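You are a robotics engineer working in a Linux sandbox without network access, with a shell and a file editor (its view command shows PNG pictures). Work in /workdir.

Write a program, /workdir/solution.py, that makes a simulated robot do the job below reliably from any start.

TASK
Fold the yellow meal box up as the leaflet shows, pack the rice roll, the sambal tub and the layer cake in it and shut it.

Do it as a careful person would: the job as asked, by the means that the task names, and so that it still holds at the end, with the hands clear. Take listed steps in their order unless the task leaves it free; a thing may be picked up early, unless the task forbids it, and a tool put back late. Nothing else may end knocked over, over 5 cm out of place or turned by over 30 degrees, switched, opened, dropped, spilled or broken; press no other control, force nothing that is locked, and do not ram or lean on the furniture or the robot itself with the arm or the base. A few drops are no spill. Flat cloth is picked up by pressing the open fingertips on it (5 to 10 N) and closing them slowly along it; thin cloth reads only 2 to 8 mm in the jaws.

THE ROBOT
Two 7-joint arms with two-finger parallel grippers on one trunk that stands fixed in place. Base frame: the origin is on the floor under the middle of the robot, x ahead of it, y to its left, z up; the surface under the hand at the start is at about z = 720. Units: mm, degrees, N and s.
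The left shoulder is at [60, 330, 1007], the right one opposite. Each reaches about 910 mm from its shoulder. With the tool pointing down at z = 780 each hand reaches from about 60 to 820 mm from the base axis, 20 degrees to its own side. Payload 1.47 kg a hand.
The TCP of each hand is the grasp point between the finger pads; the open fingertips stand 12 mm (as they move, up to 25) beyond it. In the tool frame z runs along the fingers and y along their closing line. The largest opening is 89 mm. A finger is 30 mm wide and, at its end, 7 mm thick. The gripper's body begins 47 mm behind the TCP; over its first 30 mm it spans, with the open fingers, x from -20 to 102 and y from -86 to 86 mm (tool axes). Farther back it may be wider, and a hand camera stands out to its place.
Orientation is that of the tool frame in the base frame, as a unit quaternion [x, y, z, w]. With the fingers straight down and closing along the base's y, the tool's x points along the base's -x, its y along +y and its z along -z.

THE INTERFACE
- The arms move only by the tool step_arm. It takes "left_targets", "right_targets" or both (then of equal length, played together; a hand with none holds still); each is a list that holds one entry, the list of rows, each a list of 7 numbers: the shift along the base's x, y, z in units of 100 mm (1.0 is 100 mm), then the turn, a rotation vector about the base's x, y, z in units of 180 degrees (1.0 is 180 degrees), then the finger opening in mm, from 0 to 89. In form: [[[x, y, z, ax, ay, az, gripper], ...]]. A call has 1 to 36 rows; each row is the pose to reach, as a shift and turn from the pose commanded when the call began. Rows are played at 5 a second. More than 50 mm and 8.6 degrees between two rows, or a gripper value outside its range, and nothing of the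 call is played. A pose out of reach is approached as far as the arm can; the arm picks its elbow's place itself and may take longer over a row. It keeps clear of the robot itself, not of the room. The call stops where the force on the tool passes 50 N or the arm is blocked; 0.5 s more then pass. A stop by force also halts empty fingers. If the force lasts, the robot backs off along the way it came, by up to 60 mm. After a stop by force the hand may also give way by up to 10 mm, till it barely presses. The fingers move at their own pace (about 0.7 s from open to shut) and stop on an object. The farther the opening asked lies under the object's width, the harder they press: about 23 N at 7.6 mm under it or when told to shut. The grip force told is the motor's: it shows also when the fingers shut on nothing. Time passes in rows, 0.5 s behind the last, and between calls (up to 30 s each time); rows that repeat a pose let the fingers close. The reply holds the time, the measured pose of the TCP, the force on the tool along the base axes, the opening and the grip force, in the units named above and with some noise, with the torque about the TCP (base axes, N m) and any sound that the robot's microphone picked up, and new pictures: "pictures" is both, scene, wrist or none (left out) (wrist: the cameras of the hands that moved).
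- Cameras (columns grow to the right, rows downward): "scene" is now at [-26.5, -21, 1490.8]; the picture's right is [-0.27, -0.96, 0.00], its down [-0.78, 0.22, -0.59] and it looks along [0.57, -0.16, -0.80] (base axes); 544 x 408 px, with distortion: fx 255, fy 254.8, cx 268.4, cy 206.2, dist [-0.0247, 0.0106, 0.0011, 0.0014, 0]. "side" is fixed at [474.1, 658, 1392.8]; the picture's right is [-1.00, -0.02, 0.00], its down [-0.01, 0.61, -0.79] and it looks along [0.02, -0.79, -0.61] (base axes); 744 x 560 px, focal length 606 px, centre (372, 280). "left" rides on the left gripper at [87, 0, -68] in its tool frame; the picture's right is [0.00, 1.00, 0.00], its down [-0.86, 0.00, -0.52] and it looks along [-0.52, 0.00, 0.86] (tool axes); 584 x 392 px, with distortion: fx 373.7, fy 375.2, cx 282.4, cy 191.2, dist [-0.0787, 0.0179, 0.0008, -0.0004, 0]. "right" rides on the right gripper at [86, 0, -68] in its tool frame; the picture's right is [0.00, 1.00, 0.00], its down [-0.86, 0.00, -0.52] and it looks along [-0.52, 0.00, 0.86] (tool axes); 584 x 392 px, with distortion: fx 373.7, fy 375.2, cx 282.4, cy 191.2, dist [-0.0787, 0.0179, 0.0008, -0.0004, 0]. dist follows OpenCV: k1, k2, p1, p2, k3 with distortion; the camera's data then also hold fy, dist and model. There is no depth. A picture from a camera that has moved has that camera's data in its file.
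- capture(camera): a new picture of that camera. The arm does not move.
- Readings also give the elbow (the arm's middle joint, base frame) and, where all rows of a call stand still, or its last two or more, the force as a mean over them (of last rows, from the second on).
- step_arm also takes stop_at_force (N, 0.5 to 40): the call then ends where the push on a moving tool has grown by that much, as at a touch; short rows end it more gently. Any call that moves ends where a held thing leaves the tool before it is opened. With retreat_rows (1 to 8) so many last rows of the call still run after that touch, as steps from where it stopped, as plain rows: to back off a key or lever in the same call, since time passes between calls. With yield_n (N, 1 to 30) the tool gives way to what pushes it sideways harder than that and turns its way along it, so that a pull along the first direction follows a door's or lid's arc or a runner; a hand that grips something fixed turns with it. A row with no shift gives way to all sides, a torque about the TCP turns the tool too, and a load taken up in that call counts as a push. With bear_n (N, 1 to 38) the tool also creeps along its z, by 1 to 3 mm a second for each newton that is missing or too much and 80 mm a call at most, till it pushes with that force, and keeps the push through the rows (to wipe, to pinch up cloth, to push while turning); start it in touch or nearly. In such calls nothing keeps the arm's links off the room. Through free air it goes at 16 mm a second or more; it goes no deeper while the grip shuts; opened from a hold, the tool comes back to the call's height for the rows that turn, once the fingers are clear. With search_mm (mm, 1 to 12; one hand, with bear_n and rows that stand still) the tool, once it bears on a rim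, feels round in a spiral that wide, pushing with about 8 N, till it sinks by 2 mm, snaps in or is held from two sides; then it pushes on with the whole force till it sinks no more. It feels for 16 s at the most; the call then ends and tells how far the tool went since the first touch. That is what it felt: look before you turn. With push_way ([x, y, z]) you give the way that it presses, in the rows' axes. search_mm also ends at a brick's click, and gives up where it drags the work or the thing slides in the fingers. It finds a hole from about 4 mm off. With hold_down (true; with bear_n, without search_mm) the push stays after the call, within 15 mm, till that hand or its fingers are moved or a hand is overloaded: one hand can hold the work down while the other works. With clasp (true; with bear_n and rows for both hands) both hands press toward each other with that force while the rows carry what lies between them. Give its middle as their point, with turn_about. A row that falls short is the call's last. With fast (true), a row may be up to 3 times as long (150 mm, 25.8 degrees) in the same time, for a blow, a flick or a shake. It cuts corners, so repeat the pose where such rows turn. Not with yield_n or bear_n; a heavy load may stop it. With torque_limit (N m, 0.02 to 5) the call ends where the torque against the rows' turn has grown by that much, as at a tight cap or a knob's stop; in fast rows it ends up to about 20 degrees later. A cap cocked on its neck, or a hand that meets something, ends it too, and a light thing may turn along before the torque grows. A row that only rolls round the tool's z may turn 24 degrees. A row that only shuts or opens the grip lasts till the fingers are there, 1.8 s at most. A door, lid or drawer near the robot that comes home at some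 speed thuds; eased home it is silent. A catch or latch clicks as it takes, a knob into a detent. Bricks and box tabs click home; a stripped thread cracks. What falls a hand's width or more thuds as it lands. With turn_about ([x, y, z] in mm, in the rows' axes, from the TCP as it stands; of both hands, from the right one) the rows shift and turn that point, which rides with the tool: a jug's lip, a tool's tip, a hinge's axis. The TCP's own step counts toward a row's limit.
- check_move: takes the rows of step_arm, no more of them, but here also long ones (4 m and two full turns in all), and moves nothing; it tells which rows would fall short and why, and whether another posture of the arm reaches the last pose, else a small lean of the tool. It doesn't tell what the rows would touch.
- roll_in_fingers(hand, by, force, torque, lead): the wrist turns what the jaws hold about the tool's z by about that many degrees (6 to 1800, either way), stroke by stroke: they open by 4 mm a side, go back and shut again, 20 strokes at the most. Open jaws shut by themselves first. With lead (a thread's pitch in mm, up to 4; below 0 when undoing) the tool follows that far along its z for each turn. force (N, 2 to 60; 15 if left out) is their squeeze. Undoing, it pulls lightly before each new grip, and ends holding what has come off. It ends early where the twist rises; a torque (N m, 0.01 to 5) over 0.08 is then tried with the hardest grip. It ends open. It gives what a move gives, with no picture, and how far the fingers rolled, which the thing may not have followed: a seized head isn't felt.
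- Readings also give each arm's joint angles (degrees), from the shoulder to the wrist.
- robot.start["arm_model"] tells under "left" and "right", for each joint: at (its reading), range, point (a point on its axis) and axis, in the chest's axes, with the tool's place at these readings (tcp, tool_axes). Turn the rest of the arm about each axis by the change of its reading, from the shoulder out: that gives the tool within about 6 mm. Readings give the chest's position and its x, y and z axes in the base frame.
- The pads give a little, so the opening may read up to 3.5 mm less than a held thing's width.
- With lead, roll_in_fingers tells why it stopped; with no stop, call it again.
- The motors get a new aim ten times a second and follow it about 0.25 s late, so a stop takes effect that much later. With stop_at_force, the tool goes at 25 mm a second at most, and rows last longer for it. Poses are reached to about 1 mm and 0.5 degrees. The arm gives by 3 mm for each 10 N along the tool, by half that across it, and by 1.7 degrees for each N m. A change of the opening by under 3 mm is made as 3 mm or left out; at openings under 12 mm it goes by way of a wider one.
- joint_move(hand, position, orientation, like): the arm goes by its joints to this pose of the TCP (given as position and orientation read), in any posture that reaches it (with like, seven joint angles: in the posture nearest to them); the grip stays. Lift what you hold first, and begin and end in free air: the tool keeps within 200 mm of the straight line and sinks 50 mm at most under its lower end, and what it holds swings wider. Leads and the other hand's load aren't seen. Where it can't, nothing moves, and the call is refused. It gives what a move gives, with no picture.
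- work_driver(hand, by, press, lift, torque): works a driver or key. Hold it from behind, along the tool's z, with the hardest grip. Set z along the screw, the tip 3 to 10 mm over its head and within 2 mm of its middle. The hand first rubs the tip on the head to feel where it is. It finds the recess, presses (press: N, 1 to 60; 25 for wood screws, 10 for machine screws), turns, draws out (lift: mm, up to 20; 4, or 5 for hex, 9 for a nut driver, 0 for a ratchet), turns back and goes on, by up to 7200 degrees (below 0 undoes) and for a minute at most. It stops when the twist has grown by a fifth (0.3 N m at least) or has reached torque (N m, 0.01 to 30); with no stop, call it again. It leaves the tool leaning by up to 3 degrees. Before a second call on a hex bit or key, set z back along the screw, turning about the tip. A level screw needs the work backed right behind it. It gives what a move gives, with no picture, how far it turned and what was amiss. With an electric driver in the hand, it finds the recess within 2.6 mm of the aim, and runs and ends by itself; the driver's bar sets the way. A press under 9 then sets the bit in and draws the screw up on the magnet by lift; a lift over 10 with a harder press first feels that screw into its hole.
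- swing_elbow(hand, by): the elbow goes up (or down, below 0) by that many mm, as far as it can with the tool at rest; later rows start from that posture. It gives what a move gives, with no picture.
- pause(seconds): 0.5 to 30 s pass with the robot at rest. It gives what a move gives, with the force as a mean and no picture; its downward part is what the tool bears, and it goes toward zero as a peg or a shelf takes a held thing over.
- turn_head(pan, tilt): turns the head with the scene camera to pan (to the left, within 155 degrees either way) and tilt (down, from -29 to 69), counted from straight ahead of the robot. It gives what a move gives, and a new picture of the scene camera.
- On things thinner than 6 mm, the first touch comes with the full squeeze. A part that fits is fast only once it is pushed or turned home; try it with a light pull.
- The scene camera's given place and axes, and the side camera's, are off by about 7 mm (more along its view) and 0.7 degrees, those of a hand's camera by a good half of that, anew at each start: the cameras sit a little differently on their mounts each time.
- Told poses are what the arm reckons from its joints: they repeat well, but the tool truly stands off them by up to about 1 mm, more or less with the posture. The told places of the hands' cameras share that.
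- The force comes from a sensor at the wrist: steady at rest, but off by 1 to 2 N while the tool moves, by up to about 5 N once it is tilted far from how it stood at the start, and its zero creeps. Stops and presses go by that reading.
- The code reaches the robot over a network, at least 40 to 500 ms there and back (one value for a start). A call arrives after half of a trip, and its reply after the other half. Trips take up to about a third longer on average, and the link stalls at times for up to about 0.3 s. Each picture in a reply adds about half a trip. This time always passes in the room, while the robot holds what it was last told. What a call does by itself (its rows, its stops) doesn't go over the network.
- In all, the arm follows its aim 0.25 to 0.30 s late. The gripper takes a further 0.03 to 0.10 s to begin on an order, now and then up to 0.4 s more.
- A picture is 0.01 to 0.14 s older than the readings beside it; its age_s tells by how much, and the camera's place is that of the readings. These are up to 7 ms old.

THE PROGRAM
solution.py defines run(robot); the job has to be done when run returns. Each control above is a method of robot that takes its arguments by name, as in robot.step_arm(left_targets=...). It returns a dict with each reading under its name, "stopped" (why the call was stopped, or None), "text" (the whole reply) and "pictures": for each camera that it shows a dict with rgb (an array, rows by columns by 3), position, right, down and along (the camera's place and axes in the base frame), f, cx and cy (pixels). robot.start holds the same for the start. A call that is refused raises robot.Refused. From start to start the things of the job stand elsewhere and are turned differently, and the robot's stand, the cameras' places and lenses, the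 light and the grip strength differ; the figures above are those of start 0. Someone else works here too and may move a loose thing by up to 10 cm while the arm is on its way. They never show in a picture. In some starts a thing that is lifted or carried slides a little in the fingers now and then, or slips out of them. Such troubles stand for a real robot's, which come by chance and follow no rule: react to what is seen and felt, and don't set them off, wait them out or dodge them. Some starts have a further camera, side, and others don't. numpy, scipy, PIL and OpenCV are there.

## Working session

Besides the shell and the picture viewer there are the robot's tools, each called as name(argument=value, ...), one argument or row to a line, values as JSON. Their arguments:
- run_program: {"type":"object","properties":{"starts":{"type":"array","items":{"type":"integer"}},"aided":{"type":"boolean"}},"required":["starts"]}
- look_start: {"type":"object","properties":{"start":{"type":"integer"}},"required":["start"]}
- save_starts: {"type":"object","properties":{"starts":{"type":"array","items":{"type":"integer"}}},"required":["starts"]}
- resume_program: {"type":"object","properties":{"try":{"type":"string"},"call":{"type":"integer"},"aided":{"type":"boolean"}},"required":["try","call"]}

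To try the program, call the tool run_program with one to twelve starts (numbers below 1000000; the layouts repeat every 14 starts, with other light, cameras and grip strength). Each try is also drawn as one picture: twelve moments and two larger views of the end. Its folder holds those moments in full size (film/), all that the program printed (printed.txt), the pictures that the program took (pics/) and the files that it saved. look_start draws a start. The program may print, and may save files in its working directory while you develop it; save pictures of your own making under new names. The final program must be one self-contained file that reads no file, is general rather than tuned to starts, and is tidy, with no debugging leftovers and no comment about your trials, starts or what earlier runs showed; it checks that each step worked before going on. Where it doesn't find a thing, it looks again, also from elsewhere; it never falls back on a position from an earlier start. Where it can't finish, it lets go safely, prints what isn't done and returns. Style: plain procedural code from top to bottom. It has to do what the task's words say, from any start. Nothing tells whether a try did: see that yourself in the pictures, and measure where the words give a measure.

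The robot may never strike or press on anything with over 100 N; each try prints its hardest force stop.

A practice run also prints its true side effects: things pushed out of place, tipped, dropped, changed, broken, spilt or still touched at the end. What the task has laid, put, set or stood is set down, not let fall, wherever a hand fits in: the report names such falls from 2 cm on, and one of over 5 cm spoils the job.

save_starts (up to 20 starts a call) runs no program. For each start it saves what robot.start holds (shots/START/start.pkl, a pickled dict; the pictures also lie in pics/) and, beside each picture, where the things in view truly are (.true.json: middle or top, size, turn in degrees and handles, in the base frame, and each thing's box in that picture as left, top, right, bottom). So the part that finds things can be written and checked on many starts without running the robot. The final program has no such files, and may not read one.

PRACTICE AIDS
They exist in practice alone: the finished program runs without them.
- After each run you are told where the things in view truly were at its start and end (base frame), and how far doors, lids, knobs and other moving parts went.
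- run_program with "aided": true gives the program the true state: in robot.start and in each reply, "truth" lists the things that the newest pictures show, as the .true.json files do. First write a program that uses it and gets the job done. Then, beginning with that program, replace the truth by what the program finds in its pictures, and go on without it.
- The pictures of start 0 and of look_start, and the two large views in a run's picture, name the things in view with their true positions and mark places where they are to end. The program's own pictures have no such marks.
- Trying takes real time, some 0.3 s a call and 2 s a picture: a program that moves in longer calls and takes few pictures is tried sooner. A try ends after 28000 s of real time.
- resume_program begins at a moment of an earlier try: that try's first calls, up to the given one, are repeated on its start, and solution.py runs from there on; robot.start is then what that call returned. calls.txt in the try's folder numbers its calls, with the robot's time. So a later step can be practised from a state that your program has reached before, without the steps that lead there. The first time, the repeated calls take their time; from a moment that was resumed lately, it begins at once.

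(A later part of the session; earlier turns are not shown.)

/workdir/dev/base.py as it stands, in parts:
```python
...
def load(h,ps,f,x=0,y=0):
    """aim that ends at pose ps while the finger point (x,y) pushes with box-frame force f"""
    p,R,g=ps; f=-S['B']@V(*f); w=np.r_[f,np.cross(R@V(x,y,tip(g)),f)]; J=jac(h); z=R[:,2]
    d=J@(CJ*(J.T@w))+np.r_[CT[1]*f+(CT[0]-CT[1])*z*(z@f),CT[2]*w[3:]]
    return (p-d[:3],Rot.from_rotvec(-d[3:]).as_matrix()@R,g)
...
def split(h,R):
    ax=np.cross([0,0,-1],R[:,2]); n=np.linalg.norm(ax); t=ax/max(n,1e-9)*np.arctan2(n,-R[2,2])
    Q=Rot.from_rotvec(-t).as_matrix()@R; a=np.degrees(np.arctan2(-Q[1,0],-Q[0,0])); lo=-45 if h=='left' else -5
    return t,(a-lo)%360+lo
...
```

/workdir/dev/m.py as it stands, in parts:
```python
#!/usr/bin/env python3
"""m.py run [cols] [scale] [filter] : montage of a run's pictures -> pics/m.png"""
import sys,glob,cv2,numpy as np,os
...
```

run_program(
  starts=[1,4,7,8,11,13],
  aided=true,
)

```text
start 1: the program ran to its end; ended at 699 s after 383 calls; force stops 0; side effects: none; picture: runs/051_start1/film.png
truly, at the start (base frame, mm): yellow meal box middle [575.0, 7.0, 721.0], turned -26.0 degrees; rice roll middle [437.0, -418.0, 738.0], turned 179.0 degrees; yellow meal box inside top [576.0, 9.0, 723.0], turned -26.0 degrees; sambal tub middle [438.0, -343.0, 738.0], turned 179.0 degrees; layer cake middle [439.0, -268.0, 738.0], turned 179.0 degrees; yellow meal box left front ear middle [422.0, -33.0, 721.0], turned to -0.0 degrees (shut 90.0, open 0.0); yellow meal box left side middle [467.0, 60.0, 721.0], turned to -0.0 degrees (shut 90.0, open 0.0); yellow meal box front wall middle [530.0, -88.0, 721.0], turned to -0.0 degrees (shut 90.0, open 0.0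); yellow meal box wall top middle [516.0, -117.0, 721.0], turned to -0.0 degrees (shut 90.0, open 0.0); yellow meal box inner wall middle [502.0, -146.0, 721.0], turned to -0.0 degrees (shut 90.0, open 0.0); serving tray middle [438.0, -343.0, 725.0], turned 179.0 degrees; yellow meal box left back ear middle [511.0, 152.0, 721.0], turned to 0.0 degrees (shut 90.0, open 0.0); yellow meal box back wall middle [621.0, 103.0, 721.0], turned to -0.0 degrees (shut 90.0, open 0.0); yellow meal box right front ear middle [640.0, -137.0, 721.0], turned to -0.0 degrees (shut 90.0, open 0.0); yellow meal box right side middle [684.0, -45.0, 721.0], turned to -0.0 degrees (shut 90.0, open 0.0); yellow meal box right back ear middle [728.0, 48.0, 721.0], turned to 0.0 degrees (shut 90.0, open 0.0)
truly, at the end (base frame, mm): yellow meal box middle [528.0, -62.0, 721.0], turned -16.0 degrees; rice roll middle [497.0, -53.0, 737.0], turned 74.0 degrees; yellow meal box inside top [528.0, -60.0, 723.0], turned -16.0 degrees; sambal tub middle [569.0, -34.0, 737.0], turned -16.0 degrees; layer cake middle [552.0, -93.0, 737.0], turned 74.0 degrees; yellow meal box wall top middle [507.0, -132.0, 780.0], turned to 88.4 degrees (shut 90.0, open 0.0); yellow meal box front wall middle [506.0, -135.0, 751.0], turned to 89.5 degrees (shut 90.0, open 0.0); yellow meal box inner wall middle [508.0, -129.0, 751.0], turned to 90.9 degrees (shut 90.0, open 0.0); yellow meal box lid flap middle [510.0, -124.0, 753.0], turned to 86.9 degrees (shut 90.0, open 0.0); yellow meal box right front ear middle [566.0, -149.0, 750.0], turned to 89.6 degrees (shut 90.0, open 0.0); yellow meal box left front ear middle [448.0, -115.0, 750.0], turned to 89.6 degrees (shut 90.0, open 0.0); yellow meal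 box lid middle [530.0, -55.0, 778.0], turned to 92.9 degrees (shut 90.0, open 0.0); yellow meal box right lid wing middle [610.0, -82.0, 756.0], turned to 96.7 degrees (shut 90.0, open 0.0); yellow meal box left lid wing middle [447.0, -34.0, 756.0], turned to 93.8 degrees (shut 90.0, open 0.0); yellow meal box right side middle [615.0, -87.0, 751.0], turned to 91.3 degrees (shut 90.0, open 0.0); yellow meal box left side middle [440.0, -36.0, 751.0], turned to 90.6 degrees (shut 90.0, open 0.0)
truly, parts that move: yellow meal box left front ear turns from 90 (shut) to 0 (open) degrees: -0 at the start, -51.2 to 159.8 on the way, 89.6 at the end; yellow meal box left side turns from 90 (shut) to 0 (open) degrees: -0 at the start, -0 to 152.7 on the way, 90.6 at the end; yellow meal box front wall turns from 90 (shut) to 0 (open) degrees: -0 at the start, -0.5 to 90.5 on the way, 89.5 at the end; yellow meal box wall top turns from 90 (shut) to 0 (open) degrees: -0 at the start, -0 to 98.7 on the way, 88.4 at the end; yellow meal box inner wall turns from 90 (shut) to 0 (open) degrees: -0 at the start, -0 to 110.6 on the way, 90.9 at the end; yellow meal box left back ear turns from 90 (shut) to 0 (open) degrees: 0 at the start, -51.1 to 155.7 on the way, 90.9 at the end; yellow meal box back wall turns from 90 (shut) to 0 (open) degrees: -0 at the start, -0.5 to 90.5 on the way, 87.9 at the end; yellow meal box right front ear turns from 90 (shut) to 0 (open) degrees: -0 at the start, -67.3 to 155.8 on the way, 89.6 at the end

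start 4: the program ran to its end; ended at 801 s after 403 calls; force stops 0; side effects: none; picture: runs/051_start4/film.png
truly, at the start (base frame, mm): yellow meal box middle [480.0, -26.0, 721.0], turned -78.0 degrees; rice roll middle [630.0, -341.0, 738.0], turned -54.0 degrees; yellow meal box inside top [482.0, -26.0, 723.0], turned -78.0 degrees; sambal tub middle [570.0, -385.0, 738.0], turned -54.0 degrees; layer cake middle [510.0, -430.0, 738.0], turned -54.0 degrees; yellow meal box left side middle [455.0, 92.0, 721.0], turned to -0.0 degrees (shut 90.0, open 0.0); yellow meal box left front ear middle [355.0, 70.0, 721.0], turned to -0.0 degrees (shut 90.0, open 0.0); yellow meal box front wall middle [377.0, -49.0, 721.0], turned to -0.0 degrees (shut 90.0, open 0.0); yellow meal box left back ear middle [555.0, 114.0, 721.0], turned to 0.0 degrees (shut 90.0, open 0.0); yellow meal box back wall middle [584.0, -4.0, 721.0], turned to -0.0 degrees (shut 90.0, open 0.0); yellow meal box wall top middle [345.0, -56.0, 721.0], turned to -0.0 degrees (shut 90.0, open 0.0); yellow meal box inner wall middle [314.0, -62.0, 721.0], turned to -0.0 degrees (shut 90.0, open 0.0); yellow meal box right side middle [506.0, -144.0, 721.0], turned to -0.0 degrees (shut 90.0, open 0.0); yellow meal box right front ear middle [406.0, -166.0, 721.0], turned to -0.0 degrees (shut 90.0, open 0.0); yellow meal box right back ear middle [606.0, -122.0, 721.0], turned to 0.0 degrees (shut 90.0, open 0.0); yellow meal box left lid wing middle [662.0, 125.0, 721.0], turned to 0.0 degrees (shut 90.0, open 0.0)
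truly, at the end (base frame, mm): yellow meal box middle [518.0, -62.0, 721.0], turned -18.0 degrees; rice roll middle [488.0, -52.0, 737.0], turned 72.0 degrees; yellow meal box inside top [518.0, -61.0, 723.0], turned -18.0 degrees; sambal tub middle [560.0, -36.0, 737.0], turned 162.0 degrees; layer cake middle [541.0, -96.0, 737.0], turned 71.0 degrees; yellow meal box wall top middle [495.0, -132.0, 780.0], turned to 89.4 degrees (shut 90.0, open 0.0); yellow meal box front wall middle [494.0, -135.0, 751.0], turned to 89.5 degrees (shut 90.0, open 0.0); yellow meal box inner wall middle [496.0, -128.0, 751.0], turned to 89.9 degrees (shut 90.0, open 0.0); yellow meal box lid flap middle [497.0, -124.0, 753.0], turned to 86.9 degrees (shut 90.0, open 0.0); yellow meal box right front ear middle [553.0, -151.0, 750.0], turned to 89.6 degrees (shut 90.0, open 0.0); yellow meal box left front ear middle [436.0, -113.0, 750.0], turned to 89.6 degrees (shut 90.0, open 0.0); yellow meal box lid middle [520.0, -56.0, 778.0], turned to 92.9 degrees (shut 90.0, open 0.0); yellow meal box right lid wing middle [599.0, -85.0, 756.0], turned to 97.2 degrees (shut 90.0, open 0.0); yellow meal box left lid wing middle [438.0, -32.0, 756.0], turned to 94.1 degrees (shut 90.0, open 0.0); yellow meal box right side middle [604.0, -90.0, 751.0], turned to 91.3 degrees (shut 90.0, open 0.0); yellow meal box left side middle [431.0, -34.0, 751.0], turned to 91.1 degrees (shut 90.0, open 0.0)
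truly, parts that move: yellow meal box left side turns from 90 (shut) to 0 (open) degrees: -0 at the start, -0 to 154.2 on the way, 91.1 at the end; yellow meal box left front ear turns from 90 (shut) to 0 (open) degrees: -0 at the start, -56.3 to 156.4 on the way, 89.6 at the end; yellow meal box front wall turns from 90 (shut) to 0 (open) degrees: -0 at the start, -0.3 to 90.5 on the way, 89.5 at the end; yellow meal box left back ear turns from 90 (shut) to 0 (open) degrees: 0 at the start, -56.3 to 156.3 on the way, 91.1 at the end; yellow meal box back wall turns from 90 (shut) to 0 (open) degrees: -0 at the start, -0.2 to 90.5 on the way, 87.9 at the end; yellow meal box wall top turns from 90 (shut) to 0 (open) degrees: -0 at the start, -0.1 to 98.5 on the way, 89.4 at the end; yellow meal box inner wall turns from 90 (shut) to 0 (open) degrees: -0 at the start, -0 to 109 on the way, 89.9 at the end; yellow meal box right side turns from 90 (shut) to 0 (open) degrees: -0 at the start, -0 to 157.6 on the way, 91.3 at the end

start 7: the program ran to its end; ended at 725 s after 400 calls; force stops 0; side effects: none; picture: runs/051_start7/film.png
truly, at the start (base frame, mm): yellow meal box middle [483.0, -101.0, 721.0], turned 15.0 degrees; rice roll middle [452.0, -549.0, 738.0], turned 146.0 degrees; yellow meal box inside top [482.0, -100.0, 723.0], turned 15.0 degrees; sambal tub middle [495.0, -487.0, 738.0], turned 146.0 degrees; layer cake middle [537.0, -425.0, 738.0], turned 146.0 degrees; yellow meal box right side middle [600.0, -71.0, 721.0], turned to -0.0 degrees (shut 90.0, open 0.0); yellow meal box front wall middle [509.0, -204.0, 721.0], turned to -0.0 degrees (shut 90.0, open 0.0); yellow meal box back wall middle [456.0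, 1.0, 721.0], turned to -0.0 degrees (shut 90.0, open 0.0); yellow meal box right front ear middle [625.0, -171.0, 721.0], turned to -0.0 degrees (shut 90.0, open 0.0); yellow meal box wall top middle [518.0, -235.0, 721.0], turned to 0.0 degrees (shut 90.0, open 0.0); yellow meal box right back ear middle [574.0, 28.0, 721.0], turned to 0.0 degrees (shut 90.0, open 0.0); yellow meal box left side middle [366.0, -132.0, 721.0], turned to 0.0 degrees (shut 90.0, open 0.0); yellow meal box inner wall middle [526.0, -266.0, 721.0], turned to 0.0 degrees (shut 90.0, open 0.0); yellow meal box left front ear middle [392.0, -231.0, 721.0], turned to -0.0 degrees (shut 90.0, open 0.0); yellow meal box left back ear middle [340.0, -32.0, 721.0], turned to 0.0 degrees (shut 90.0, open 0.0); serving tray middle [495.0, -487.0, 725.0], turned 146.0 degrees
truly, at the end (base frame, mm): yellow meal box middle [517.0, -65.0, 721.0], turned -14.0 degrees; rice roll middle [487.0, -57.0, 737.0], turned 76.0 degrees; yellow meal box inside top [518.0, -64.0, 723.0], turned -14.0 degrees; sambal tub middle [559.0, -35.0, 737.0], turned -14.0 degrees; layer cake middle [544.0, -96.0, 737.0], turned 76.0 degrees; yellow meal box wall top middle [500.0, -136.0, 780.0], turned to 89.1 degrees (shut 90.0, open 0.0); yellow meal box front wall middle [499.0, -140.0, 751.0], turned to 89.5 degrees (shut 90.0, open 0.0); yellow meal box inner wall middle [501.0, -133.0, 751.0], turned to 90.2 degrees (shut 90.0, open 0.0); yellow meal box lid flap middle [502.0, -128.0, 753.0], turned to 87.0 degrees (shut 90.0, open 0.0); yellow meal box right front ear middle [559.0, -151.0, 750.0], turned to 89.6 degrees (shut 90.0, open 0.0); yellow meal box left front ear middle [440.0, -121.0, 750.0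], turned to 89.6 degrees (shut 90.0, open 0.0); yellow meal box lid middle [519.0, -58.0, 778.0], turned to 92.9 degrees (shut 90.0, open 0.0); yellow meal box right lid wing middle [600.0, -82.0, 756.0], turned to 97.0 degrees (shut 90.0, open 0.0); yellow meal box left lid wing middle [435.0, -40.0, 756.0], turned to 93.7 degrees (shut 90.0, open 0.0); yellow meal box right side middle [606.0, -87.0, 751.0], turned to 91.3 degrees (shut 90.0, open 0.0); yellow meal box left side middle [429.0, -43.0, 751.0], turned to 90.9 degrees (shut 90.0, open 0.0)
truly, parts that move: yellow meal box right side turns from 90 (shut) to 0 (open) degrees: -0 at the start, -0 to 158 on the way, 91.3 at the end; yellow meal box front wall turns from 90 (shut) to 0 (open) degrees: -0 at the start, -0.5 to 90.5 on the way, 89.5 at the end; yellow meal box back wall turns from 90 (shut) to 0 (open) degrees: -0 at the start, -0.2 to 90.5 on the way, 88 at the end; yellow meal box right front ear turns from 90 (shut) to 0 (open) degrees: -0 at the start, -68.4 to 156.7 on the way, 89.6 at the end; yellow meal box wall top turns from 90 (shut) to 0 (open) degrees: 0 at the start, 0 to 98.6 on the way, 89.1 at the end; yellow meal box right back ear turns from 90 (shut) to 0 (open) degrees: 0 at the start, -68.3 to 158.3 on the way, 91.6 at the end; yellow meal box left side turns from 90 (shut) to 0 (open) degrees: 0 at the start, 0 to 153.2 on the way, 90.9 at the end; yellow meal box inner wall turns from 90 (shut) to 0 (open) degrees: 0 at the start, 0 to 109.3 on the way, 90.2 at the end

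start 8: the program ran to its end; ended at 570 s after 310 calls; force stops 0; side effects: none; picture: runs/051_start8/film.png
truly, at the start (base frame, mm): yellow meal box middle [483.0, -181.0, 721.0], turned 38.0 degrees; rice roll middle [411.0, -526.0, 738.0], turned 99.0 degrees; yellow meal box inside top [482.0, -179.0, 723.0], turned 38.0 degrees; sambal tub middle [485.0, -513.0, 738.0], turned 99.0 degrees; layer cake middle [559.0, -501.0, 738.0], turned 99.0 degrees; serving tray middle [485.0, -513.0, 725.0], turned 99.0 degrees; yellow meal box left front ear middle [451.0, -336.0, 721.0], turned to -0.0 degrees (shut 90.0, open 0.0); yellow meal box back wall middle [419.0, -97.0, 721.0], turned to -0.0 degrees (shut 90.0, open 0.0); yellow meal box right back ear middle [516.0, -26.0, 721.0], turned to 0.0 degrees (shut 90.0, open 0.0); yellow meal box lid middle [357.0, -18.0, 721.0], turned to -0.0 degrees (shut 90.0, open 0.0); yellow meal box right side middle [579.0, -107.0, 721.0], turned to -0.0 degrees (shut 90.0, open 0.0); yellow meal box right lid wing middle [441.0, 52.0, 721.0], turned to 0.0 degrees (shut 90.0, open 0.0); yellow meal box left side middle [388.0, -255.0, 721.0], turned to 0.0 degrees (shut 90.0, open 0.0); yellow meal box left back ear middle [325.0, -174.0, 721.0], turned to 0.0 degrees (shut 90.0, open 0.0); yellow meal box left lid wing middle [269.0, -82.0, 721.0], turned to 0.0 degrees (shut 90.0, open 0.0); yellow meal box front wall middle [548.0, -264.0, 721.0], turned to -0.0 degrees (shut 90.0, open 0.0)
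truly, at the end (base frame, mm): yellow meal box middle [516.0, -63.0, 721.0], turned -14.0 degrees; rice roll middle [459.0, -208.0, 734.0], turned -38.0 degrees; yellow meal box inside top [517.0, -62.0, 723.0], turned -14.0 degrees; sambal tub middle [485.0, -513.0, 738.0], turned 99.0 degrees; layer cake middle [559.0, -501.0, 738.0], turned 99.0 degrees; yellow meal box wall top middle [499.0, -135.0, 780.0], turned to 89.1 degrees (shut 90.0, open 0.0); yellow meal box front wall middle [498.0, -138.0, 751.0], turned to 89.5 degrees (shut 90.0, open 0.0); yellow meal box inner wall middle [500.0, -131.0, 751.0], turned to 90.2 degrees (shut 90.0, open 0.0); yellow meal box left front ear middle [439.0, -120.0, 750.0], turned to 89.6 degrees (shut 90.0, open 0.0); yellow meal box right front ear middle [558.0, -149.0, 750.0], turned to 89.6 degrees (shut 90.0, open 0.0); yellow meal box left side middle [428.0, -41.0, 751.0], turned to 90.6 degrees (shut 90.0, open 0.0); yellow meal box lid flap middle [579.0, 192.0, 831.0], turned to 54.9 degrees (shut 90.0, open 0.0); yellow meal box right side middle [605.0, -85.0, 751.0], turned to 91.2 degrees (shut 90.0, open 0.0); yellow meal box left back ear middle [474.0, 22.0, 750.0], turned to 92.1 degrees (shut 90.0, open 0.0); yellow meal box right back ear middle [593.0, -7.0, 750.0], turned to 90.7 degrees (shut 90.0, open 0.0); yellow meal box back wall middle [541.0, 37.0, 734.0], turned to 25.7 degrees (shut 90.0, open 0.0)
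truly, parts that move: yellow meal box left front ear turns from 90 (shut) to 0 (open) degrees: -0 at the start, -50.7 to 156.3 on the way, 89.6 at the end; yellow meal box back wall turns from 90 (shut) to 0 (open) degrees: -0 at the start, -0.4 to 81.7 on the way, 25.7 at the end; yellow meal box right back ear turns from 90 (shut) to 0 (open) degrees: 0 at the start, -67.7 to 155.4 on the way, 90.7 at the end; yellow meal box lid turns from 90 (shut) to 0 (open) degrees: -0 at the start, -0.8 to 13.6 on the way, -0.8 at the end; yellow meal box right side turns from 90 (shut) to 0 (open) degrees: -0 at the start, -0 to 157.8 on the way, 91.2 at the end; yellow meal box right lid wing turns from 90 (shut) to 0 (open) degrees: 0 at the start, 0 to 165 on the way, 96.9 at the end; yellow meal box left side turns from 90 (shut) to 0 (open) degrees: 0 at the start, 0 to 152.6 on the way, 90.6 at the end; yellow meal box left back ear turns from 90 (shut) to 0 (open) degrees: 0 at the start, -50.7 to 157.7 on the way, 92.1 at the end
   box moved 13
Not done: pack the rice roll it slipped out of the fingers

start 11: the program ran to its end; ended at 836 s after 427 calls; force stops 0; side effects: none; picture: runs/051_start11/film.png
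truly, at the start (base frame, mm): yellow meal box middle [642.0, -92.0, 721.0], turned 33.0 degrees; rice roll middle [668.0, -381.0, 738.0], turned -80.0 degrees; yellow meal box inside top [641.0, -90.0, 723.0], turned 33.0 degrees; sambal tub middle [594.0, -395.0, 738.0], turned -80.0 degrees; layer cake middle [521.0, -408.0, 738.0], turned -80.0 degrees; yellow meal box left lid wing middle [436.0, 24.0, 721.0], turned to 0.0 degrees (shut 90.0, open 0.0); yellow meal box lid middle [529.0, 81.0, 721.0], turned to -0.0 degrees (shut 90.0, open 0.0); yellow meal box left back ear middle [485.0, -72.0, 721.0], turned to 0.0 degrees (shut 90.0, open 0.0); yellow meal box back wall middle [584.0, -3.0, 721.0], turned to -0.0 degrees (shut 90.0, open 0.0); yellow meal box lid flap middle [476.0, 161.0, 721.0], turned to 0.0 degrees (shut 90.0, open 0.0); yellow meal box right lid wing middle [618.0, 144.0, 721.0], turned to 0.0 degrees (shut 90.0, open 0.0); yellow meal box left side middle [541.0, -158.0, 721.0], turned to 0.0 degrees (shut 90.0, open 0.0); yellow meal box right back ear middle [686.0, 60.0, 721.0], turned to 0.0 degrees (shut 90.0, open 0.0); yellow meal box right side middle [743.0, -25.0, 721.0], turned to -0.0 degrees (shut 90.0, open 0.0); serving tray middle [594.0, -395.0, 725.0], turned -80.0 degrees; yellow meal box left front ear middle [598.0, -243.0, 721.0], turned to -0.0 degrees (shut 90.0, open 0.0)
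truly, at the end (base frame, mm): yellow meal box middle [520.0, -64.0, 721.0], turned -14.0 degrees; rice roll middle [490.0, -56.0, 737.0], turned 76.0 degrees; yellow meal box inside top [521.0, -63.0, 723.0], turned -14.0 degrees; sambal tub middle [562.0, -36.0, 737.0], turned 167.0 degrees; layer cake middle [547.0, -95.0, 737.0], turned 76.0 degrees; yellow meal box wall top middle [502.0, -135.0, 780.0], turned to 88.9 degrees (shut 90.0, open 0.0); yellow meal box front wall middle [501.0, -139.0, 751.0], turned to 89.5 degrees (shut 90.0, open 0.0); yellow meal box inner wall middle [503.0, -132.0, 751.0], turned to 90.4 degrees (shut 90.0, open 0.0); yellow meal box lid flap middle [504.0, -127.0, 752.0], turned to 86.8 degrees (shut 90.0, open 0.0); yellow meal box right front ear middle [562.0, -150.0, 750.0], turned to 89.6 degrees (shut 90.0, open 0.0); yellow meal box left front ear middle [442.0, -120.0, 750.0], turned to 89.6 degrees (shut 90.0, open 0.0); yellow meal box lid middle [522.0, -57.0, 778.0], turned to 93.1 degrees (shut 90.0, open 0.0); yellow meal box right lid wing middle [603.0, -81.0, 756.0], turned to 97.3 degrees (shut 90.0, open 0.0); yellow meal box left lid wing middle [438.0, -39.0, 756.0], turned to 94.3 degrees (shut 90.0, open 0.0); yellow meal box right side middle [608.0, -86.0, 751.0], turned to 91.3 degrees (shut 90.0, open 0.0); yellow meal box left side middle [432.0, -42.0, 751.0], turned to 90.9 degrees (shut 90.0, open 0.0)
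truly, parts that move: yellow meal box left lid wing turns from 90 (shut) to 0 (open) degrees: 0 at the start, 0 to 160.6 on the way, 94.3 at the end; yellow meal box lid turns from 90 (shut) to 0 (open) degrees: -0 at the start, -0.6 to 93.1 on the way, 93.1 at the end; yellow meal box left back ear turns from 90 (shut) to 0 (open) degrees: 0 at the start, -51.7 to 156.8 on the way, 91.2 at the end; yellow meal box back wall turns from 90 (shut) to 0 (open) degrees: -0 at the start, -0.2 to 90.5 on the way, 88 at the end; yellow meal box lid flap turns from 90 (shut) to 0 (open) degrees: 0 at the start, 0 to 112.6 on the way, 86.8 at the end; yellow meal box right lid wing turns from 90 (shut) to 0 (open) degrees: 0 at the start, 0 to 165.3 on the way, 97.3 at the end; yellow meal box left side turns from 90 (shut) to 0 (open) degrees: 0 at the start, 0 to 152.9 on the way, 90.9 at the end; yellow meal box right back ear turns from 90 (shut) to 0 (open) degrees: 0 at the start, -68 to 155.9 on the way, 91.3 at the end
   box moved 31

start 13: the program ran to its end; ended at 660 s after 333 calls; force stops 0; side effects: none; picture: runs/051_start13/film.png
truly, at the start (base frame, mm): yellow meal box middle [466.0, -213.0, 721.0], turned 12.0 degrees; rice roll middle [574.0, -623.0, 738.0], turned -95.0 degrees; yellow meal box inside top [466.0, -211.0, 723.0], turned 12.0 degrees; sambal tub middle [499.0, -616.0, 738.0], turned -95.0 degrees; layer cake middle [424.0, -610.0, 738.0], turned -95.0 degrees; yellow meal box back wall middle [445.0, -109.0, 721.0], turned to -0.0 degrees (shut 90.0, open 0.0); yellow meal box lid middle [425.0, -11.0, 721.0], turned to -0.0 degrees (shut 90.0, open 0.0); yellow meal box right back ear middle [564.0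, -88.0, 721.0], turned to 0.0 degrees (shut 90.0, open 0.0); yellow meal box right lid wing middle [531.0, 14.0, 721.0], turned to 0.0 degrees (shut 90.0, open 0.0); yellow meal box left back ear middle [328.0, -136.0, 721.0], turned to 0.0 degrees (shut 90.0, open 0.0); yellow meal box left lid wing middle [317.0, -29.0, 721.0], turned to 0.0 degrees (shut 90.0, open 0.0); yellow meal box right side middle [584.0, -189.0, 721.0], turned to -0.0 degrees (shut 90.0, open 0.0); yellow meal box lid flap middle [406.0, 83.0, 721.0], turned to -0.0 degrees (shut 90.0, open 0.0); yellow meal box left side middle [348.0, -237.0, 721.0], turned to -0.0 degrees (shut 90.0, open 0.0); yellow meal box left front ear middle [369.0, -337.0, 721.0], turned to -0.0 degrees (shut 90.0, open 0.0); yellow meal box front wall middle [487.0, -316.0, 721.0], turned to -0.0 degrees (shut 90.0, open 0.0)
truly, at the end (base frame, mm): yellow meal box middle [516.0, -91.0, 721.0], turned -14.0 degrees; rice roll middle [485.0, -83.0, 737.0], turned 76.0 degrees; yellow meal box inside top [517.0, -90.0, 723.0], turned -14.0 degrees; sambal tub middle [533.0, -256.0, 734.0], turned 179.0 degrees; layer cake middle [424.0, -610.0, 738.0], turned -95.0 degrees; yellow meal box wall top middle [498.0, -162.0, 779.0], turned to 90.5 degrees (shut 90.0, open 0.0); yellow meal box right front ear middle [558.0, -178.0, 750.0], turned to 89.6 degrees (shut 90.0, open 0.0); yellow meal box front wall middle [498.0, -166.0, 751.0], turned to 89.5 degrees (shut 90.0, open 0.0); yellow meal box inner wall middle [499.0, -159.0, 751.0], turned to 88.8 degrees (shut 90.0, open 0.0); yellow meal box right side middle [604.0, -114.0, 751.0], turned to 91.3 degrees (shut 90.0, open 0.0); yellow meal box left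 front ear middle [439.0, -147.0, 750.0], turned to 89.6 degrees (shut 90.0, open 0.0); yellow meal box lid flap middle [582.0, 165.0, 828.0], turned to 54.9 degrees (shut 90.0, open 0.0); yellow meal box right back ear middle [594.0, -37.0, 750.0], turned to 92.2 degrees (shut 90.0, open 0.0); yellow meal box left side middle [428.0, -69.0, 751.0], turned to 91.2 degrees (shut 90.0, open 0.0); yellow meal box left back ear middle [475.0, -6.0, 750.0], turned to 91.7 degrees (shut 90.0, open 0.0); yellow meal box back wall middle [542.0, 9.0, 734.0], turned to 24.9 degrees (shut 90.0, open 0.0)
truly, parts that move: yellow meal box back wall turns from 90 (shut) to 0 (open) degrees: -0 at the start, -0.6 to 80.9 on the way, 24.9 at the end; yellow meal box lid turns from 90 (shut) to 0 (open) degrees: -0 at the start, -0.8 to 13.3 on the way, -0.8 at the end; yellow meal box right back ear turns from 90 (shut) to 0 (open) degrees: 0 at the start, -68.5 to 157.2 on the way, 92.2 at the end; yellow meal box right lid wing turns from 90 (shut) to 0 (open) degrees: 0 at the start, 0 to 165.3 on the way, 97.3 at the end; yellow meal box left back ear turns from 90 (shut) to 0 (open) degrees: 0 at the start, -53.7 to 155.9 on the way, 91.7 at the end; yellow meal box left lid wing turns from 90 (shut) to 0 (open) degrees: 0 at the start, 0 to 159.7 on the way, 93.7 at the end; yellow meal box right side turns from 90 (shut) to 0 (open) degrees: -0 at the start, -0 to 158 on the way, 91.3 at the end; yellow meal box lid flap turns from 90 (shut) to 0 (open) degrees: -0 at the start, -0 to 97.7 on the way, 54.9 at the end
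Not done: pack the sambal tub it slipped out of the fingers
```

```bash
cd /workdir; for s in 8 13; do tail -9 runs/051_start$s/trace.txt | sed 's/Ls=.*box=/box=/' | cut -c1-260; done; cat runs/051_start8/printed.txt; grep -c . runs/051_start8/calls.txt; tail -3 runs/051_start8/calls.txt | cut -c1-300; grep -h "stopped\|reach" runs/051_*/trace.txt | grep -v keep_elbow| sed 's/ l\[.*box=/ /' | cut -c1-170 | awk '{$1="";$2="";$4="";$5="";$6=""; print}' | cut -c1-120| sed 's/row [0-9]*/row/' | sort | uniq -c
```

```text
300 555s travel<find_food l[-2,360,200]F[0,0,0]g0/23 r[68,-176,288]F[0,-1,-1]g89/0 box=[-1, 0, 1],0.0,0  
302 558s travel<pack l[-2,360,199]F[0,0,0]g0/22 r[10,-475,108]F[0,0,0]g63/0 box=[-1, 0, 1],0.0,0  
304 559s pack l[-2,360,199]F[0,0,0]g0/23 r[9,-476,57]F[0,0,-1]g63/0 box=[-1, 0, 1],0.0,0  
305 560s pack l[-2,360,199]F[0,0,0]g0/23 r[10,-475,12]F[0,0,0]g63/0 box=[-1, 0, 1],0.0,0  
306 562s grip<pack l[-2,360,199]F[0,0,0]g0/23 r[9,-475,9]F[0,0,0]g44/0 box=[-1, 0, 1],0.0,0  
307 562s grip<pack l[-2,360,199]F[0,0,0]g0/23 r[9,-475,8]F[1,0,0]g35/3 box=[-1, 0, 1],0.0,0  
308 564s pause<pack l[-2,360,199]F[0,0,0]g0/23 r[9,-475,8]F[1,0,0]g35/3 box=[-1, 0, 1],0.0,0  
309 565s pack l[-2,360,199]F[0,0,0]g0/23 r[9,-475,28]F[0,0,-1]g35/3 box=[-1, 0, 1],0.0,0  
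310 570s travel<pack l[-2,360,200]F[0,0,0]g0/23 r[-22,-110,76]F[0,0,-1]g34/0 box=[-1, 0, 1],0.0,0  stopped in row 23 (right hand): the held thing left the tool; the commanded pose is now th
324 647s travel<pack l[2,360,199]F[0,0,0]g0/19 r[110,-514,116]F[0,0,0]g71/0 box=[0, 0, 1],0.0,0  
325 649s keep_elbow_up<travel l[1,360,199]F[0,0,0]g0/19 r[111,-514,116]F[-1,0,0]g71/0 box=[0, 0, 1],0.0,0 right hand out of reach, approached as far as the arm can: row 1 
327 650s pack l[1,360,199]F[0,0,0]g0/20 r[110,-514,65]F[0,0,0]g71/0 box=[0, 0, 1],0.0,0  
328 651s pack l[1,360,199]F[0,0,0]g0/19 r[110,-515,20]F[0,0,0]g71/0 box=[0, 0, 1],0.0,0  
329 652s grip<pack l[2,360,199]F[0,0,0]g0/19 r[110,-514,16]F[0,0,0]g52/0 box=[0, 0, 1],0.0,0  
330 654s grip<pack l[2,360,199]F[0,0,0]g0/19 r[110,-514,15]F[0,0,0]g46/6 box=[0, 0, 1],0.0,0  
331 655s pause<pack l[2,360,199]F[0,0,0]g0/19 r[110,-514,15]F[0,0,0]g46/6 box=[0, 0, 1],0.0,0  
332 656s pack l[2,360,199]F[0,0,0]g0/19 r[110,-514,35]F[0,0,0]g46/6 box=[0, 0, 1],0.0,0  
333 660s travel<pack l[1,360,199]F[0,0,0]g0/19 r[49,-80,75]F[0,0,0]g42/0 box=[0, 0, 1],0.0,0  stopped in row 13 (right hand): the held thing left the tool; the commanded pose is now th
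   box moved 13
Not done: pack the rice roll it slipped out of the fingers
310
308 563.5 s pause
309 564.9 s step_arm
310 569.8 s step_arm
      6   lay_out_blank    stopped in row (right hand): the force on the tool changed by as much as was asked; the
      5   lock_front    stopped in row (right hand): the held thing left the tool; the commanded pose is now the
      2   travel<pack    stopped in row (right hand): the held thing left the tool; the commanded pose is now th
```

View /workdir/runs/051_start8/film.png

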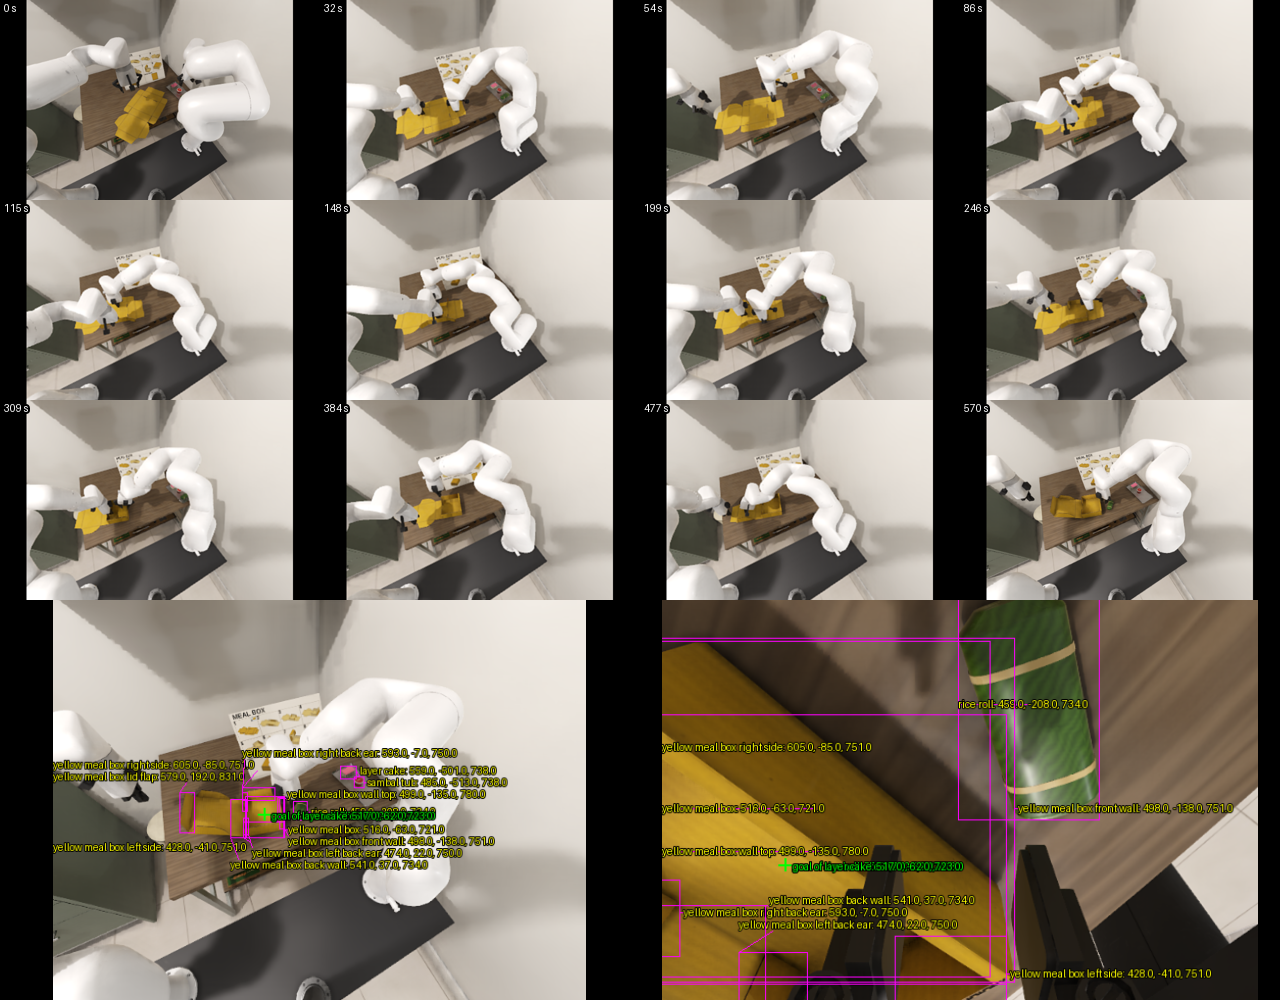

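```bash
cd /workdir; cat > dev/mv.py <<'E'
#!/usr/bin/env python3
"""mv.py rundir idx,idx.. [cols] [scale]: montage of vNNN.pkl pictures"""
import sys,pickle,cv2,numpy as np,glob
def montage(ims,cols,out='pics/m.png'):
    while len(ims)%cols: ims.append(ims[0]*0)
    cv2.imwrite(out,np.vstack([np.hstack(ims[i:i+cols]) for i in range(0,len(ims),cols)]))
if __name__=='__main__':
    d='runs/'+sys.argv[1]; a=sys.argv[2]
    idx=range(*map(int,a.split(':'))) if ':' in a else map(int,a.split(','))
    cols=int(sys.argv[3]); sc=float(sys.argv[4]); ims=[]
    for i in idx:
        try: v=pickle.load(open(f'{d}/v{i:03d}.pkl','rb'))
        except FileNotFoundError: continue
        im=cv2.resize(v['pic']['rgb'][...,::-1],(int(584*sc),int(392*sc)),interpolation=cv2.INTER_AREA)
        cv2.putText(im,f"{i} {v['pic']['camera'][0]} {v['step'][-16:]}",(3,14),0,.45,(0,255,255),1); ims.append(im)
    montage(ims,cols)
E
python3 dev/mv.py 051_start7 2:32 5 0.55
```

```text
(no output)
```

View /workdir/pics/m.png

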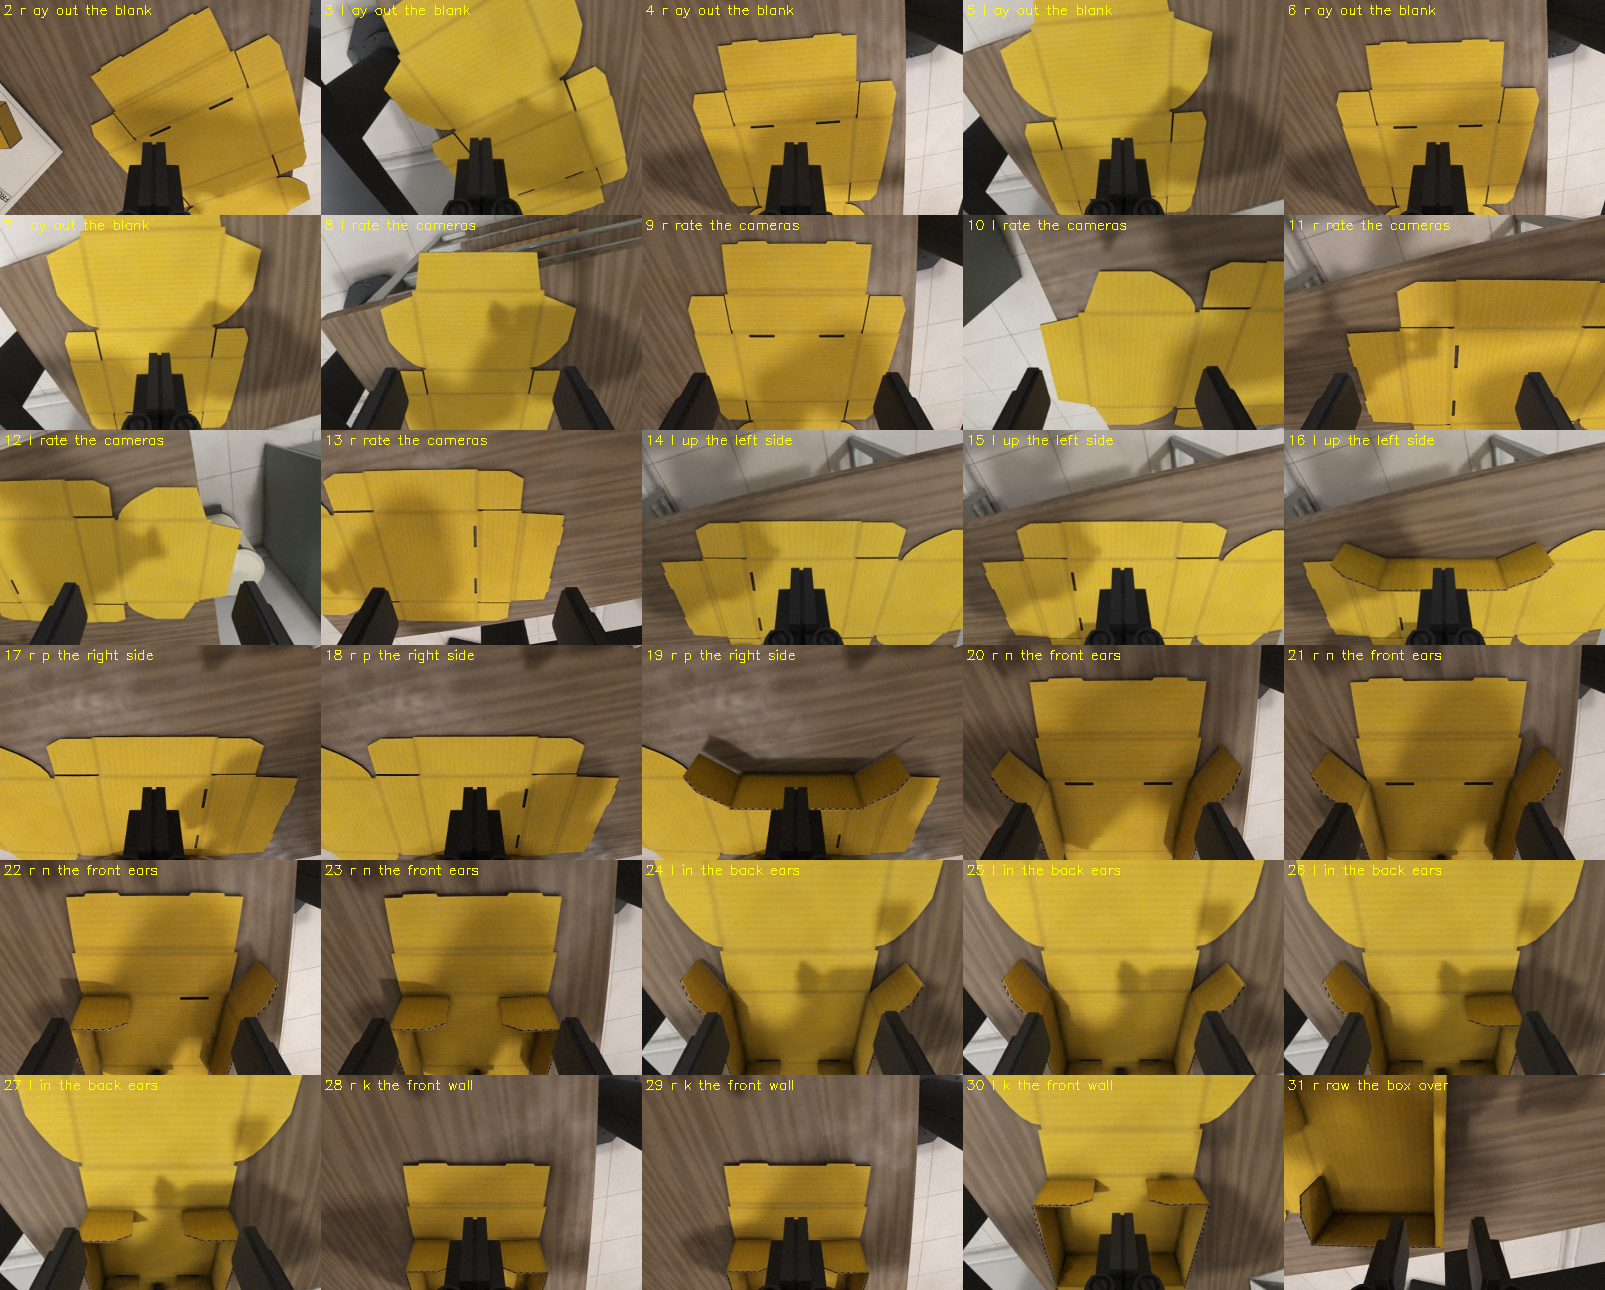

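```bash
cd /workdir; python3 dev/mv.py 051_start7 32:57 5 0.55
```

```text
(no output)
```

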